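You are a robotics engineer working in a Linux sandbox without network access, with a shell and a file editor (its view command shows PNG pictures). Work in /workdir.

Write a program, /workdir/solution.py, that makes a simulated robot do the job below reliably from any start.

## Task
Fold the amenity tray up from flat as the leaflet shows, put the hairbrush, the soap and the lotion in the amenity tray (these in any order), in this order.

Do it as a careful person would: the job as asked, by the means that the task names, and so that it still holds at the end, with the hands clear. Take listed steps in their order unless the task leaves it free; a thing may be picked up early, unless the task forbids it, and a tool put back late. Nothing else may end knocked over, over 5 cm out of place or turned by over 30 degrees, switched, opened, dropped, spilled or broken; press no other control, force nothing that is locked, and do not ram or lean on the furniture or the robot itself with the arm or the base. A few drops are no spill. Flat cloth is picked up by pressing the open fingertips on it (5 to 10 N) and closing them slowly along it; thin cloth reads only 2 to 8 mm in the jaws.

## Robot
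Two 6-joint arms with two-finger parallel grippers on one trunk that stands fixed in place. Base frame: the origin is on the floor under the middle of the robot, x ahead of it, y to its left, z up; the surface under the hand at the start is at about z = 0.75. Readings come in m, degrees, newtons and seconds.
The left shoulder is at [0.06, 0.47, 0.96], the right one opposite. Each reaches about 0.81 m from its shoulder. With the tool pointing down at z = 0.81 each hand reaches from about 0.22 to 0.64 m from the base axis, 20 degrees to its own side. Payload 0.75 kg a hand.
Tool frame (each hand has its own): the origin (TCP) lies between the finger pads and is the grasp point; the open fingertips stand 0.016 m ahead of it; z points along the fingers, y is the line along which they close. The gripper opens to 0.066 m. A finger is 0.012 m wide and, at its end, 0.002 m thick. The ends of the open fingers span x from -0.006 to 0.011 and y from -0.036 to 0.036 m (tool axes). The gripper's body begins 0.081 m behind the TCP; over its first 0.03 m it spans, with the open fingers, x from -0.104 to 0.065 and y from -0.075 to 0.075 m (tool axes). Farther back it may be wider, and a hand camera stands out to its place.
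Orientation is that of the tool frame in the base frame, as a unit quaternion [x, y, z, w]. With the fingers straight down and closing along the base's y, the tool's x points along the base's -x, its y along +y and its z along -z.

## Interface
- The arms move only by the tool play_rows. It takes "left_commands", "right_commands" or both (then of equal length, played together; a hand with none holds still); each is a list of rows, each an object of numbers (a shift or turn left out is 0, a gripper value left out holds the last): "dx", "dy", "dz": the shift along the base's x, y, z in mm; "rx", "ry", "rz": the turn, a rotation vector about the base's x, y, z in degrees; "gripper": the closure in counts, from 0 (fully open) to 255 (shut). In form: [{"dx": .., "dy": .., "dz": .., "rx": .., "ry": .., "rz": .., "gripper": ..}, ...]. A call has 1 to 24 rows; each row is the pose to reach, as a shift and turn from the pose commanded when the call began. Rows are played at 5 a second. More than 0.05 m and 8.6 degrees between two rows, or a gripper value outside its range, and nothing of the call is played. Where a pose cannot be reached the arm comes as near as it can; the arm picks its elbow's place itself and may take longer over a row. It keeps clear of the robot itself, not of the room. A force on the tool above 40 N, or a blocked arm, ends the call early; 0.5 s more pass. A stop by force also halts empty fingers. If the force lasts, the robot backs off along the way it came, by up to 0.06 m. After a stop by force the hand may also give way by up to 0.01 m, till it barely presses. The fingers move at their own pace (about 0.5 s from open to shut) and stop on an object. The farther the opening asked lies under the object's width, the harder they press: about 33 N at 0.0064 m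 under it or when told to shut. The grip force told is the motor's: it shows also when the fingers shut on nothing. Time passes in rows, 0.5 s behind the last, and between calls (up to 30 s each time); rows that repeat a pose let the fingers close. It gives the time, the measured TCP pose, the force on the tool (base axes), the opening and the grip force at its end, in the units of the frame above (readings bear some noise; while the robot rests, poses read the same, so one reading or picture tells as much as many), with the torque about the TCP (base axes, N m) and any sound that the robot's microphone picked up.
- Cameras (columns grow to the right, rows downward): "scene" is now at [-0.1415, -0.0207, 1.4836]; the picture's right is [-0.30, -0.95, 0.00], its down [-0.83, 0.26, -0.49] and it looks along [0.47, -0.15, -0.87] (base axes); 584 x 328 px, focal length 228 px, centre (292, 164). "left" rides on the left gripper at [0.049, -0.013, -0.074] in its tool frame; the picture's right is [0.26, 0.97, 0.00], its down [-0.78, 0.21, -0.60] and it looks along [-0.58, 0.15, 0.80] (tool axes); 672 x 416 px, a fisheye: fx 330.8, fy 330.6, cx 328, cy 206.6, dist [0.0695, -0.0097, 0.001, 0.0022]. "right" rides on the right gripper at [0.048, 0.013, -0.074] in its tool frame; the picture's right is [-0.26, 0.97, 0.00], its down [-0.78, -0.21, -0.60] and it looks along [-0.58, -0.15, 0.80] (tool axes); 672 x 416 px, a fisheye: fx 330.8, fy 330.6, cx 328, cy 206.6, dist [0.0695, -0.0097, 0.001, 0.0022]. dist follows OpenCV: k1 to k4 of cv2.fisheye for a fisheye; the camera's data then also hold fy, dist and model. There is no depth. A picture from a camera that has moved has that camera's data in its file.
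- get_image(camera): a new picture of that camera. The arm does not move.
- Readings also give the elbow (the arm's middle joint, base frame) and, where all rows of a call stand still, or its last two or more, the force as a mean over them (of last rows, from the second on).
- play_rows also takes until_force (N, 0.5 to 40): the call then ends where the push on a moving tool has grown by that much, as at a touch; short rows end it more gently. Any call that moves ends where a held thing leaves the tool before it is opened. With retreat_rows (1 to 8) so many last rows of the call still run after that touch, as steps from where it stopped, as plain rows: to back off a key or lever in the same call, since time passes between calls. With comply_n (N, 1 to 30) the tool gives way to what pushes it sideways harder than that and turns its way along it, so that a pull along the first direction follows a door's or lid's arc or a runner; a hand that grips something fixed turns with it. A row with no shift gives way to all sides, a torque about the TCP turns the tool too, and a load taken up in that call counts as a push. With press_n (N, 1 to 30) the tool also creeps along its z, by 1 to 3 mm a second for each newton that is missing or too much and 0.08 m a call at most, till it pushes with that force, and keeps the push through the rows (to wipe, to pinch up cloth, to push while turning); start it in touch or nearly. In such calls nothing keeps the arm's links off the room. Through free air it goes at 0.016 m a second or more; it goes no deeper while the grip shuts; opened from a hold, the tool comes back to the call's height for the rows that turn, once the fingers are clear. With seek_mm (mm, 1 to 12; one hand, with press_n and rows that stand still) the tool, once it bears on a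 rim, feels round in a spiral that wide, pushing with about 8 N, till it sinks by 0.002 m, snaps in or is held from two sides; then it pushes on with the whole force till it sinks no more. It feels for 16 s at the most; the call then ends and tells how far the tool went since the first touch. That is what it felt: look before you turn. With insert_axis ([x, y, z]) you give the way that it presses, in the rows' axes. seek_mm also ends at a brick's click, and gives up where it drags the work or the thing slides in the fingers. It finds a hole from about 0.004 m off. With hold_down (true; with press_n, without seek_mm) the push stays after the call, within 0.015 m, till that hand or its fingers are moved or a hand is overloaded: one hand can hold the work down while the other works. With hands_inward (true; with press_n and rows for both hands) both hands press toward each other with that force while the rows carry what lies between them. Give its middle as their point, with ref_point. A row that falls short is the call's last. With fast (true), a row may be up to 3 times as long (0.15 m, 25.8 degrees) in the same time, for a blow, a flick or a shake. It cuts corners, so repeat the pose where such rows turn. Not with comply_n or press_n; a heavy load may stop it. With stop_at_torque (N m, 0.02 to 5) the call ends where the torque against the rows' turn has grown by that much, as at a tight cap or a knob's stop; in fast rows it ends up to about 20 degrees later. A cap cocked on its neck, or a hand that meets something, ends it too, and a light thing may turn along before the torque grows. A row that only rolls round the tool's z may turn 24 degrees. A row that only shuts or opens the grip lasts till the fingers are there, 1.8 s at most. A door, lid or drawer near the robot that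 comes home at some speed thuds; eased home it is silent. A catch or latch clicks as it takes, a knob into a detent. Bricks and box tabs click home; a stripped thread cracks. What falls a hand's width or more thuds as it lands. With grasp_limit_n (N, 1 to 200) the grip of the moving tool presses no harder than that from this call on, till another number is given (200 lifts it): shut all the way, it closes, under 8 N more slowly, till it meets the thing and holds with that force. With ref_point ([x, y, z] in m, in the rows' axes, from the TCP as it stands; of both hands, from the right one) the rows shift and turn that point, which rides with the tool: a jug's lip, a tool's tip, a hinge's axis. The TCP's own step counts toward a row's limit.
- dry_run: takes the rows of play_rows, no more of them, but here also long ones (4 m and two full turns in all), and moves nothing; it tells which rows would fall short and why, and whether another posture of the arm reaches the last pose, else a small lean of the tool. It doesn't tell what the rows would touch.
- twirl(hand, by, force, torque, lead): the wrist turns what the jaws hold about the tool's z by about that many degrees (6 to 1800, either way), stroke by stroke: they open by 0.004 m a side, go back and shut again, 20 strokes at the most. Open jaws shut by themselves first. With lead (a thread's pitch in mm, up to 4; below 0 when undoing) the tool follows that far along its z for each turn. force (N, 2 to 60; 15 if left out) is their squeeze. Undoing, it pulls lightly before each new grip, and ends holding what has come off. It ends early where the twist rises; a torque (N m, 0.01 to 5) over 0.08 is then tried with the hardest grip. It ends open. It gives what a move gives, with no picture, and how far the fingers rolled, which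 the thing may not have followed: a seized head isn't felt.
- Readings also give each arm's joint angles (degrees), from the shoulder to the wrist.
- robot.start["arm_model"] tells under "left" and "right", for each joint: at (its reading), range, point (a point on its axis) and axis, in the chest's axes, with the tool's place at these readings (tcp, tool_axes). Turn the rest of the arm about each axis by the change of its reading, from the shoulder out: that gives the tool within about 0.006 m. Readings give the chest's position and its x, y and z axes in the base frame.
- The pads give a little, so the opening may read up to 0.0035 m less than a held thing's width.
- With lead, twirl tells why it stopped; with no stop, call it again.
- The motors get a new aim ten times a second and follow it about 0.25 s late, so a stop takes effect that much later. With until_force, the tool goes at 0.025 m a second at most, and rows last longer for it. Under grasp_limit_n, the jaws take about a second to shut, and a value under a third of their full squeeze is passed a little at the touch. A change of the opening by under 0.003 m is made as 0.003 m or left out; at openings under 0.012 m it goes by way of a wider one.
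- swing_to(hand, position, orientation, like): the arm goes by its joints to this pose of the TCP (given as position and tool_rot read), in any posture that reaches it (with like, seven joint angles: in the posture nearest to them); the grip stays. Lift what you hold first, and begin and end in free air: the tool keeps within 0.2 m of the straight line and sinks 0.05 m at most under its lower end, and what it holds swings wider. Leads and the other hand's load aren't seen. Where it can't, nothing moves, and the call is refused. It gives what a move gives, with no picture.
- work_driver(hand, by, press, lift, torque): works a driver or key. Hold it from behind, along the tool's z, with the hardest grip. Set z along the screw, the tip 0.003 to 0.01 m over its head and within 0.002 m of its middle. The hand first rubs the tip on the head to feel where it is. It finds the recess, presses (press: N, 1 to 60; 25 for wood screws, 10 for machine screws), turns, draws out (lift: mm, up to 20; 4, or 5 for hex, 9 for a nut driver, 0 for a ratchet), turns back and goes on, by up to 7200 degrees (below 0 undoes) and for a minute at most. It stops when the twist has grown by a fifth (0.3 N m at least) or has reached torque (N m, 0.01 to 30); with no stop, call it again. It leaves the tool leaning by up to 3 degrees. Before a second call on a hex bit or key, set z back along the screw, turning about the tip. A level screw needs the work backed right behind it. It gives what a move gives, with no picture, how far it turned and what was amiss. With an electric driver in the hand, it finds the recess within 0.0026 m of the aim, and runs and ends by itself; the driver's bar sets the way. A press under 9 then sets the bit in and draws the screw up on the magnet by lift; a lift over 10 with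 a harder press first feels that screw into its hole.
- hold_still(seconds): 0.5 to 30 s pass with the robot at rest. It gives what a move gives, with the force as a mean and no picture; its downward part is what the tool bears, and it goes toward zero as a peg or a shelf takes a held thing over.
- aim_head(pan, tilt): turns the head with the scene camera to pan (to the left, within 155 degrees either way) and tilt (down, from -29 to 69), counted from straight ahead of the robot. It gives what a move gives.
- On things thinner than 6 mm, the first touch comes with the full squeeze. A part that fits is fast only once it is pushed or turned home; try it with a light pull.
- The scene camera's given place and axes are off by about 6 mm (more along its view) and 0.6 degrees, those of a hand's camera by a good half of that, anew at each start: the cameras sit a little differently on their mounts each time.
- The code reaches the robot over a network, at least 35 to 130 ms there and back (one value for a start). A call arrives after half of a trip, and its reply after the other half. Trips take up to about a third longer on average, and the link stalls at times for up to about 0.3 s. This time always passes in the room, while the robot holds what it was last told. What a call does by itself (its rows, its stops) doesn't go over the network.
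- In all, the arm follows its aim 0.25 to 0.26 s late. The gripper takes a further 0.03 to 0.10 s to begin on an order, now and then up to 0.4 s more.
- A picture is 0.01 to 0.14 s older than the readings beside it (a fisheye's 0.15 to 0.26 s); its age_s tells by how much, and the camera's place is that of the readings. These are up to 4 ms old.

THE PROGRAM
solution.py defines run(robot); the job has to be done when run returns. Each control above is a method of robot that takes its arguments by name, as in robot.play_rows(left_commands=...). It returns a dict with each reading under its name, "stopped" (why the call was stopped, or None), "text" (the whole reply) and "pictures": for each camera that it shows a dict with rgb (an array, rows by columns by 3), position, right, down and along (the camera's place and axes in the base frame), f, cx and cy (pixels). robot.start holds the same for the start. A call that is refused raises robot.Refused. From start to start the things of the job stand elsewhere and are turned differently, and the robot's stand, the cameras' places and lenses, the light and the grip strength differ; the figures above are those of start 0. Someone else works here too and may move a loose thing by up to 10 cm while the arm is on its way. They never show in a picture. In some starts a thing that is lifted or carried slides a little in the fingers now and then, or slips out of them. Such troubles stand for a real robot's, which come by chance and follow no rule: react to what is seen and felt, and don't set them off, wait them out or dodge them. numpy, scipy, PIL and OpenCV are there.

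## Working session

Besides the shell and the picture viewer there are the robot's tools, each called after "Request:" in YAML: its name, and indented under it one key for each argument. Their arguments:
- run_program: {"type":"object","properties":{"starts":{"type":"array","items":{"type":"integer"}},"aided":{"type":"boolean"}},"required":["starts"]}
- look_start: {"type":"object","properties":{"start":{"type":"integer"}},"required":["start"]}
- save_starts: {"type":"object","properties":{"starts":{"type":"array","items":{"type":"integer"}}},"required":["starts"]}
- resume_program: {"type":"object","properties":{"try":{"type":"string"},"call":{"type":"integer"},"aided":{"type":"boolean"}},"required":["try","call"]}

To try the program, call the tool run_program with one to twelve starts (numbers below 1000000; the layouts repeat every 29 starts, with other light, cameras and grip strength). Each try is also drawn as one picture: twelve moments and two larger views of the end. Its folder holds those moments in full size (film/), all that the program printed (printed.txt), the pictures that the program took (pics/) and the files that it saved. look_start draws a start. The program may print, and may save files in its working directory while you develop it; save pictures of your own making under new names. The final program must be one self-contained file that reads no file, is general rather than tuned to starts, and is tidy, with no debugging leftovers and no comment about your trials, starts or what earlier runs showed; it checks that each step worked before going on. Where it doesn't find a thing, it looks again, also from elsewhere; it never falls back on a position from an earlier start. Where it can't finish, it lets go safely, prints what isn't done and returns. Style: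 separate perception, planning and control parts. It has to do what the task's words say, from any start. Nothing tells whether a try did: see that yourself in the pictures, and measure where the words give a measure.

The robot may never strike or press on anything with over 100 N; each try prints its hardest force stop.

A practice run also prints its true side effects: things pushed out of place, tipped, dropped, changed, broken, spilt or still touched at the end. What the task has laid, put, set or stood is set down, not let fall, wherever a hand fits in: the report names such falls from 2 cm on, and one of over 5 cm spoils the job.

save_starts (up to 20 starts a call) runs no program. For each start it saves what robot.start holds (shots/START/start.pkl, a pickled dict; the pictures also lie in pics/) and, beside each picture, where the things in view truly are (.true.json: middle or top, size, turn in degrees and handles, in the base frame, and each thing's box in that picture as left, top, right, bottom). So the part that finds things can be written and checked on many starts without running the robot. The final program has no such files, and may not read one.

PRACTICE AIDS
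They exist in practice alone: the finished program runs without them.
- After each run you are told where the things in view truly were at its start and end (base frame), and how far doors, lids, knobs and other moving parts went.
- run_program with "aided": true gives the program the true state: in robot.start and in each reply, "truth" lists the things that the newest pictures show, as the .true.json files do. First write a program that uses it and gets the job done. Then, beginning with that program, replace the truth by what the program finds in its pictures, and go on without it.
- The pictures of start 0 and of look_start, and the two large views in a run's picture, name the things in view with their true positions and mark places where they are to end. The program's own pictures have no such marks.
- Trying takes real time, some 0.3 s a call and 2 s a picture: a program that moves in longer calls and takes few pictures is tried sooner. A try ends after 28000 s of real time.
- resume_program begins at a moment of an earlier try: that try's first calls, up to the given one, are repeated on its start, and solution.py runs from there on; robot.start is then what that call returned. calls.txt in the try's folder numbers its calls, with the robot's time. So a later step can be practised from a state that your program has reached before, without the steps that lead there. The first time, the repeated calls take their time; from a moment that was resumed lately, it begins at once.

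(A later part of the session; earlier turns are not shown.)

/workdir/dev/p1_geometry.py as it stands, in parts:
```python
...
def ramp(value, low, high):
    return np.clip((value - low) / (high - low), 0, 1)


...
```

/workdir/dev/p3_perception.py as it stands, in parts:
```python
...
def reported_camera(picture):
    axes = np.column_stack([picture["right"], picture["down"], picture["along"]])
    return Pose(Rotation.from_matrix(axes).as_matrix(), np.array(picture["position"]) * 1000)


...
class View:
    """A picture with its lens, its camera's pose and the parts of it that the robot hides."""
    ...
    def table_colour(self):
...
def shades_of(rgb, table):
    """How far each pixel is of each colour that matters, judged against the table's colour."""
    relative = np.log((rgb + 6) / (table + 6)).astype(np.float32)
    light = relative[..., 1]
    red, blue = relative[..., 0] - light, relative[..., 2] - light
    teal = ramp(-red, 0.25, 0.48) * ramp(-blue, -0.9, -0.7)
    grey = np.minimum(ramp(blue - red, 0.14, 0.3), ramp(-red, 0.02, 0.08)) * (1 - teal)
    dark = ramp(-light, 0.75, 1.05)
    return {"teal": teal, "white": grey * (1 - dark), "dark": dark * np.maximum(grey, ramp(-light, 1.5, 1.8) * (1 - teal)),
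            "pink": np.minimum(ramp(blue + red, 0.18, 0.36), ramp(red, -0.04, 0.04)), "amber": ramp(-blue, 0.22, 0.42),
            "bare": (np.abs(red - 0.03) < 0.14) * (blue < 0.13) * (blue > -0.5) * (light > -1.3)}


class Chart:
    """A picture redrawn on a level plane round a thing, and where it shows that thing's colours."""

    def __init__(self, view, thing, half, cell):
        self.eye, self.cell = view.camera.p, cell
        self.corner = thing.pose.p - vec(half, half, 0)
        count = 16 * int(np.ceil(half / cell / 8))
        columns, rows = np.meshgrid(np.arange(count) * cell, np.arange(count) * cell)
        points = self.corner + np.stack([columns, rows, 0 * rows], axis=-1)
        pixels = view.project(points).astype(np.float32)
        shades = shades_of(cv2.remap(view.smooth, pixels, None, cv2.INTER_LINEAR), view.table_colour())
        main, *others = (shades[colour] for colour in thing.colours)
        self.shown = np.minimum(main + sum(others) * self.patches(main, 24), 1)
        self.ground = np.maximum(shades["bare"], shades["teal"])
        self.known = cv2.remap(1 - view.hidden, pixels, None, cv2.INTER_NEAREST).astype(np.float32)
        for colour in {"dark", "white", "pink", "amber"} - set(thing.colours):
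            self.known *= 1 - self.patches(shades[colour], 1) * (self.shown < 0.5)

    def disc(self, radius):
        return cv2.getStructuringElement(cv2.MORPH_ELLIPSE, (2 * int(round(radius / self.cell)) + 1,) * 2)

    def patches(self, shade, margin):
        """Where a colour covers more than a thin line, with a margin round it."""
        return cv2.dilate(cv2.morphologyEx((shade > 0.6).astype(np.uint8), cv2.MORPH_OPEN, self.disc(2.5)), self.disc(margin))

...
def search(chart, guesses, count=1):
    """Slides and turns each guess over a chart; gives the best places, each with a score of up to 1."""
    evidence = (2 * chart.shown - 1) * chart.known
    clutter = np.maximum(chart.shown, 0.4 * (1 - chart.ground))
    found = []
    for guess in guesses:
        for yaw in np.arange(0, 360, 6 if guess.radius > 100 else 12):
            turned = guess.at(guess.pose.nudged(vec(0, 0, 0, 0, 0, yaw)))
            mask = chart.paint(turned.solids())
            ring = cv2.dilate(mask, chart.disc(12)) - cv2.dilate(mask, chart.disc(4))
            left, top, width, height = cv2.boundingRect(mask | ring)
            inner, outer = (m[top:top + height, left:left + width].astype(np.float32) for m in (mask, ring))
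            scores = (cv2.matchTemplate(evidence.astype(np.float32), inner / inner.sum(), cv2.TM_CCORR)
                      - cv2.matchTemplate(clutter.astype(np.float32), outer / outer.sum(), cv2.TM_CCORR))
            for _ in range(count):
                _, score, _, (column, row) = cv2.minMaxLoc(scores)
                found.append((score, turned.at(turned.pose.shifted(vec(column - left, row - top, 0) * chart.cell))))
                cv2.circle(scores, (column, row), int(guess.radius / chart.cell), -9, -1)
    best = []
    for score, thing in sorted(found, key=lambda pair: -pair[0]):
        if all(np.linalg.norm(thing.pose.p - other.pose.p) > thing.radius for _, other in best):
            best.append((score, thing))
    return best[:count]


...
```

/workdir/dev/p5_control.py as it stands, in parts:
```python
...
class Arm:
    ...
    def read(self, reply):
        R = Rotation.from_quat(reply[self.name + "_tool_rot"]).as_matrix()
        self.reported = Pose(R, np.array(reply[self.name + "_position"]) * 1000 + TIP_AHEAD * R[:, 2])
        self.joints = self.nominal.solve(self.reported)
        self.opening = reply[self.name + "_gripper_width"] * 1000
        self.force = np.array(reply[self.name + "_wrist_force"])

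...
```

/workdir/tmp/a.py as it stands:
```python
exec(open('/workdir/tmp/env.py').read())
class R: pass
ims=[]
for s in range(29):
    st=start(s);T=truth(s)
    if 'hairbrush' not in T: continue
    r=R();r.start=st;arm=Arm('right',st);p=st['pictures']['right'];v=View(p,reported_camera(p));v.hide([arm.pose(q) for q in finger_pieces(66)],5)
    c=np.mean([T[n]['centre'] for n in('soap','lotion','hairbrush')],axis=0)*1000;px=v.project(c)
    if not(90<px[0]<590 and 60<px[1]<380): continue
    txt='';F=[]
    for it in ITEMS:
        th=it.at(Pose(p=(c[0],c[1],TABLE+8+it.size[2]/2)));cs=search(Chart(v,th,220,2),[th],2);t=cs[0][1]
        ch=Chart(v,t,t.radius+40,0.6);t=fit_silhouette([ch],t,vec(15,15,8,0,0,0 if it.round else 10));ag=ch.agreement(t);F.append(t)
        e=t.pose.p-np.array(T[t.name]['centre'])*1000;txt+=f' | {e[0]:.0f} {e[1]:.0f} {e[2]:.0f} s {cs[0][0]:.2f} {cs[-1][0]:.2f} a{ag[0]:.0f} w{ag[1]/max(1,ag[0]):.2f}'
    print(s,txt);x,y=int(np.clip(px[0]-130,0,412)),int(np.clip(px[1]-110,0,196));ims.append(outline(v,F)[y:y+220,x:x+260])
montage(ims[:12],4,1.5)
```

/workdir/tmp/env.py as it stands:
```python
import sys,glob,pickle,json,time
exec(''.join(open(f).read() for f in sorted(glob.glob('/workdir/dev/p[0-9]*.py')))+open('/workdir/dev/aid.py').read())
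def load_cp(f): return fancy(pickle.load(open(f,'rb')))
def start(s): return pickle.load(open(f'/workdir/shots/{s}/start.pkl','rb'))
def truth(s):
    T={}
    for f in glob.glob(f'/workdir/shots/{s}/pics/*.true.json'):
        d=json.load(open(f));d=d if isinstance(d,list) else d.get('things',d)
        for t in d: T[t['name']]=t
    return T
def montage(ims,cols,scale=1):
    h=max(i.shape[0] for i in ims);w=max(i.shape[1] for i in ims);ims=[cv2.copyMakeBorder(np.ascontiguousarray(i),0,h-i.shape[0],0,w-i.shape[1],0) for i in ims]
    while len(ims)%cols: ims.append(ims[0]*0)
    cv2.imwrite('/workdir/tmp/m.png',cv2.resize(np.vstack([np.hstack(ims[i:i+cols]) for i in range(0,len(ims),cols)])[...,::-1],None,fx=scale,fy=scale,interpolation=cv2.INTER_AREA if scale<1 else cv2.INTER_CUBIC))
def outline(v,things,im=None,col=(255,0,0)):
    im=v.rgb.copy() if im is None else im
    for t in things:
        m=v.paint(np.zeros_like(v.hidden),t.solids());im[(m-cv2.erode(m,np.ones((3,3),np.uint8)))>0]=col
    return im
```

View /workdir/tmp/m.png

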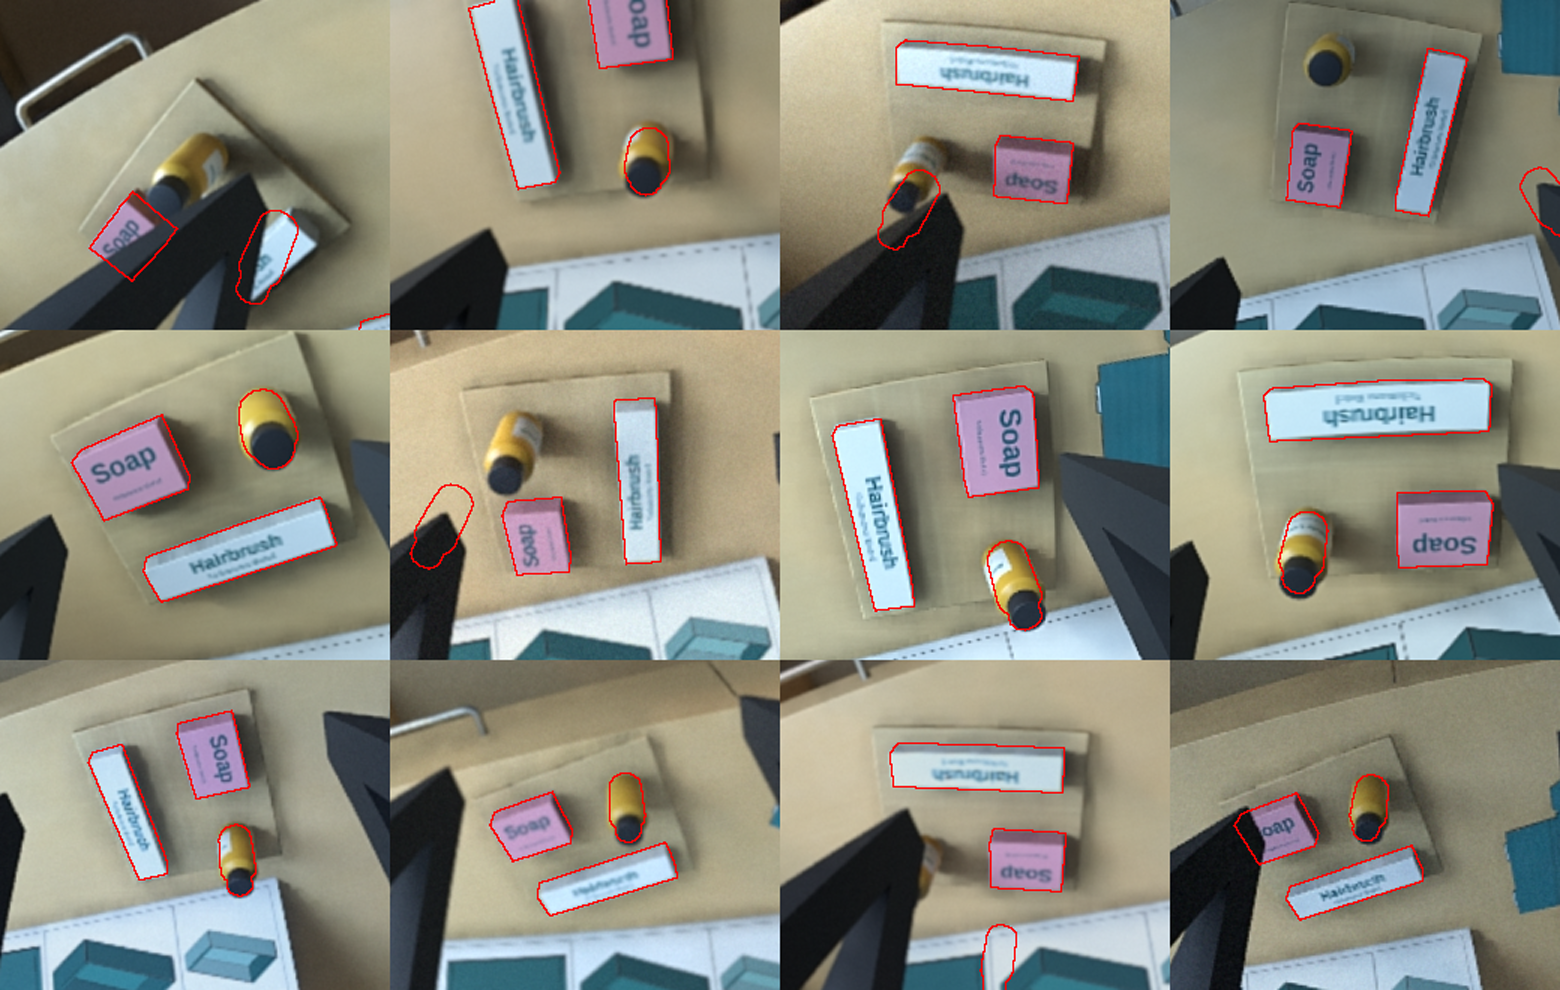

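```bash
cd /workdir; cat > tmp/b.py <<'E'
exec(open('/workdir/tmp/env.py').read())
ims=[]
for s,(x,y) in {3:(0,0),5:(0,0),9:(0,0),12:(0,0),1:(0,0),24:(0,0),25:(0,0),21:(0,0)}.items():
    st=start(s);T=truth(s);p=st['pictures']['right'];v=View(p,reported_camera(p))
    rel=np.log((v.smooth+6)/(v.table_colour()+6));l=rel[...,1];r=rel[...,0]-l;b=rel[...,2]-l
    d=json.load(open(f'/workdir/shots/{s}/pics/000_right.true.json'));d=d if isinstance(d,list) else d['things'];bx=[t for t in d if t['name']=='lotion'][0]['box'];x,y=(bx[0]+bx[2])//2,(bx[1]+bx[3])//2
    sl=np.s_[y-40:y+40,x-40:x+40];cm=lambda a,lo,hi:cv2.applyColorMap((np.floor(ramp(a[sl],lo,hi)*7.99)*36).astype(np.uint8),cv2.COLORMAP_JET)[...,::-1]
    ims.append(np.vstack([v.rgb[sl],cm(r-b,0,0.8),cm(-l,0,1.6),cm(b-r,0,0.8)]))
montage(ims,8,2.5)
E
python3 tmp/b.py
```

```text
(no output)
```

View /workdir/tmp/m.png

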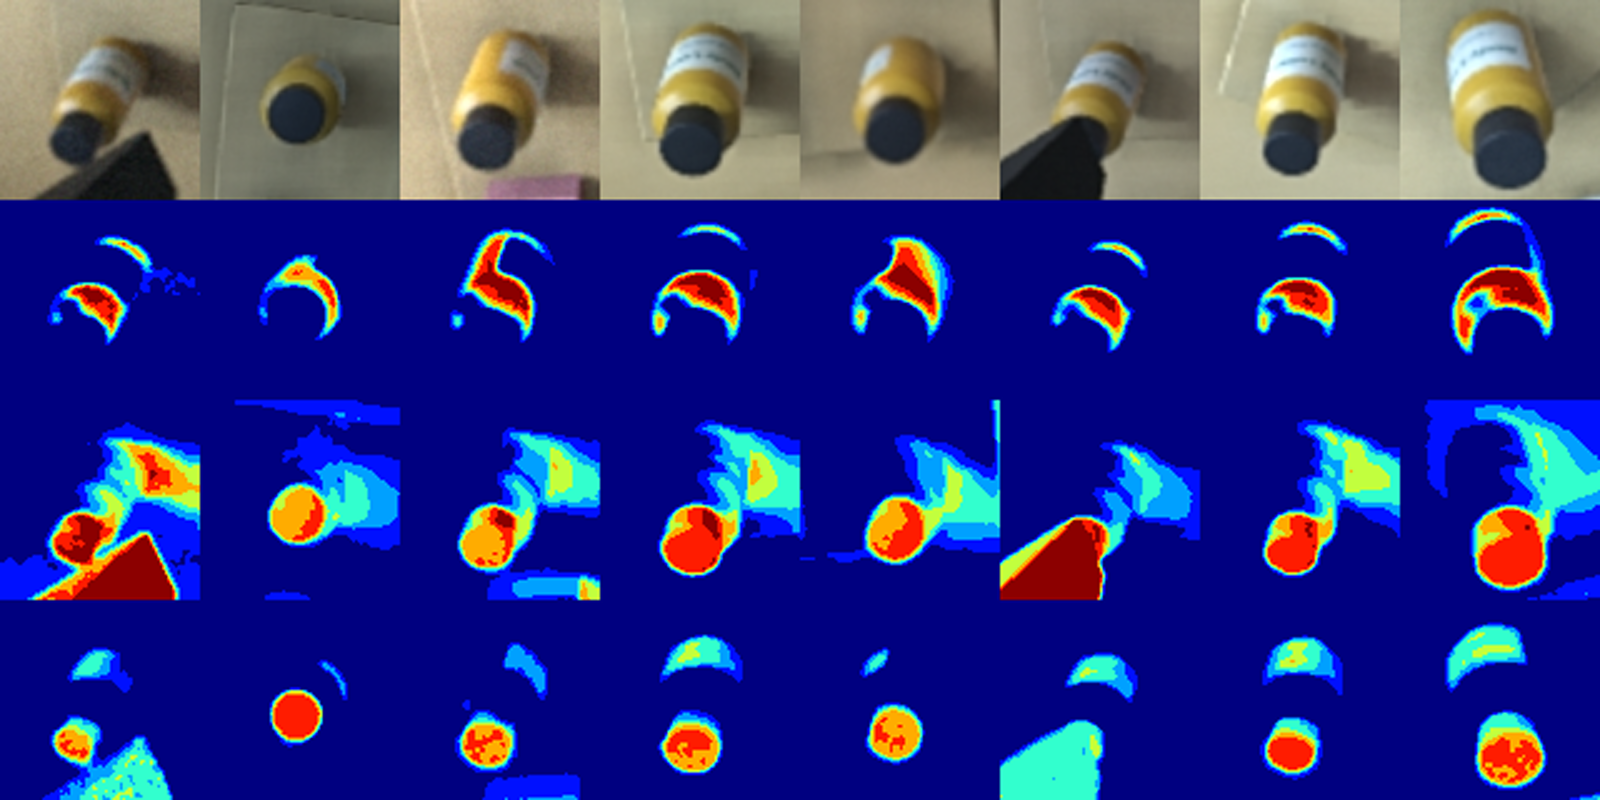

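```bash
cd /workdir; python3 - <<'E'
s=open('dev/p3_perception.py').read()
a=s.index("    teal = ramp(-red, 0.25");b=s.index("class Chart:")
s=s[:a]+'''    dim = ramp(-light, 0.6, 0.9)
    teal = ramp(-red - 0.17 * dim, 0.25, 0.48) * ramp(-blue, -0.9, -0.7)
    grey = np.minimum(ramp(blue - red, 0.14, 0.3), ramp(-red, 0.02, 0.08)) * (1 - teal)
    return {"teal": teal,
            "white": grey * (1 - dim),
            "dark": np.maximum(grey * dim, ramp(-light, 1.5, 1.8) * (1 - teal)),
            "pink": np.minimum(ramp(blue + red, 0.18, 0.36), ramp(red, -0.04, 0.04)),
            "amber": ramp(red - blue, 0.14, 0.32) * ramp(-blue, 0.05, 0.15),
            "bare": (np.abs(red - 0.03) < 0.14) * (blue < 0.13) * (blue > -0.5) * (light > -1.3)}


'''+s[b:]
a=s.index("        main, *others =");b=s.index("    def disc(self")
s=s[:a]+'''        main, *others = (shades[colour] for colour in thing.colours)
        self.shown = np.minimum(main + sum(others) * self.patches(main, 26), 1)
        self.ground = np.maximum(shades["bare"], shades["teal"])
        veiled = self.shown > 0.5
        for colour in {"dark", "white", "pink", "amber"} - set(thing.colours):
            veiled |= self.patches(shades[colour], 0) > 0
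        veiled = cv2.morphologyEx(veiled.astype(np.uint8), cv2.MORPH_CLOSE, self.disc(3.5)) * (self.shown <= 0.5)
        self.known = (cv2.remap(1 - view.hidden, pixels, None, cv2.INTER_NEAREST) * (1 - veiled)).astype(np.float32)

'''+s[b:]
s=s.replace("cv2.MORPH_OPEN, self.disc(2.5)), self.disc(margin))","cv2.MORPH_OPEN, self.disc(2)), self.disc(margin))")
s=s.replace("np.maximum(chart.shown, 0.4 * (1 - chart.ground))","np.maximum(chart.shown, 0.4 * (1 - chart.ground))")
open('dev/p3_perception.py','w').write(s)
E
sed -i 's/vec(15,15,8,0,0,0 if it.round else 10)/vec(15,15,1,0,0,0 if it.round else 10)/' tmp/a.py; python3 tmp/a.py
```

```text
0  | 138 130 12 s 0.37 -0.06 a7145 w0.64 | 55 -48 1 s 0.07 -0.17 a1650 w0.06 | 42 -33 -0 s 0.04 -0.09 a1475 w0.30
1  | -17 10 -1 s 0.59 0.55 a4217 w0.00 | -12 13 0 s 0.32 -0.16 a1740 w0.00 | -13 8 -0 s 0.55 0.05 a1027 w0.06
3  | -20 7 0 s 0.63 0.44 a4520 w0.00 | -24 12 -1 s 0.66 -0.14 a3117 w0.00 | 3 -7 0 s -0.05 -0.15 a457 w0.14
5  | -6 -4 1 s 0.85 0.48 a3972 w0.00 | -5 -4 -0 s 0.83 -0.14 a2818 w0.00 | -4 -6 -0 s 0.11 -0.10 a725 w0.18
7  | -5 12 -1 s 0.87 0.52 a5141 w0.00 | -2 10 -2 s 0.68 -0.17 a2940 w0.00 | -118 -191 -1 s 0.35 0.17 a1188 w1.64
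9  | -6 -14 1 s 0.81 0.49 a4064 w0.00 | -6 -17 -1 s 0.82 -0.09 a3275 w0.00 | -5 -15 -1 s 0.11 -0.09 a1066 w0.31
10  | 15 -12 2 s 0.69 0.50 a4179 w0.00 | 11 -12 0 s 0.74 -0.15 a2843 w0.02 | 14 -9 0 s 0.51 -0.11 a1625 w0.00
12  | 2 3 0 s 0.60 0.46 a4214 w0.00 | 1 9 -0 s 0.75 -0.17 a3134 w0.00 | 6 6 -2 s 0.31 0.24 a1019 w0.19
13  | -13 -0 -3 s 0.72 0.40 a4256 w0.00 | -15 -0 -0 s 0.65 -0.11 a2888 w0.00 | -16 2 0 s 0.47 -0.11 a1623 w0.00
14  | 15 -3 4 s 0.90 0.63 a6179 w0.00 | 17 -4 -1 s 0.79 -0.16 a3591 w0.01 | 13 -3 -1 s 0.30 -0.15 a1584 w0.03
15  | 6 -3 1 s 0.76 0.53 a4969 w0.00 | 8 -5 1 s 0.87 -0.16 a3478 w0.01 | -211 -87 3 s 0.07 -0.17 a2330 w0.72
18  | 8 -37 3 s 0.91 0.45 a5683 w0.00 | 8 -36 0 s 0.54 -0.15 a2589 w0.00 | 9 -31 -1 s 0.47 -0.14 a1533 w0.00
19  | -2 30 0 s -0.19 -0.24 a324 w0.00 | 19 -15 -0 s 0.39 -0.22 a2379 w0.00 | 25 -13 -2 s 0.27 -0.24 a1773 w0.30
20  | -29 1 -5 s 0.56 0.47 a3831 w0.00 | -18 5 -0 s 0.62 -0.12 a2760 w0.00 | -22 -6 -1 s 0.56 -0.12 a1656 w0.00
21  | 3 5 0 s 0.53 0.34 a4074 w0.00 | 2 5 -0 s 0.45 -0.20 a2111 w0.00 | 3 5 -1 s 0.55 -0.17 a1317 w0.02
23  | 0 13 -2 s 0.59 0.50 a3816 w0.00 | 4 11 -0 s 0.71 -0.15 a3080 w0.00 | -3 9 -1 s 0.34 -0.11 a1152 w0.04
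24  | -3 4 1 s 0.71 0.47 a4471 w0.00 | -4 -1 -0 s 0.79 -0.12 a3155 w0.00 | 7 -17 0 s 0.11 -0.07 a699 w0.07
25  | -0 1 0 s 0.55 0.50 a4329 w0.00 | -2 -6 0 s 0.80 -0.16 a3504 w0.00 | -9 -4 -1 s 0.16 -0.18 a1200 w0.17
28  | -2 -20 -2 s 0.46 0.43 a3886 w0.00 | 3 -14 1 s 0.72 -0.19 a3039 w0.00 | 4 -19 -0 s 0.36 0.12 a1601 w0.00
```

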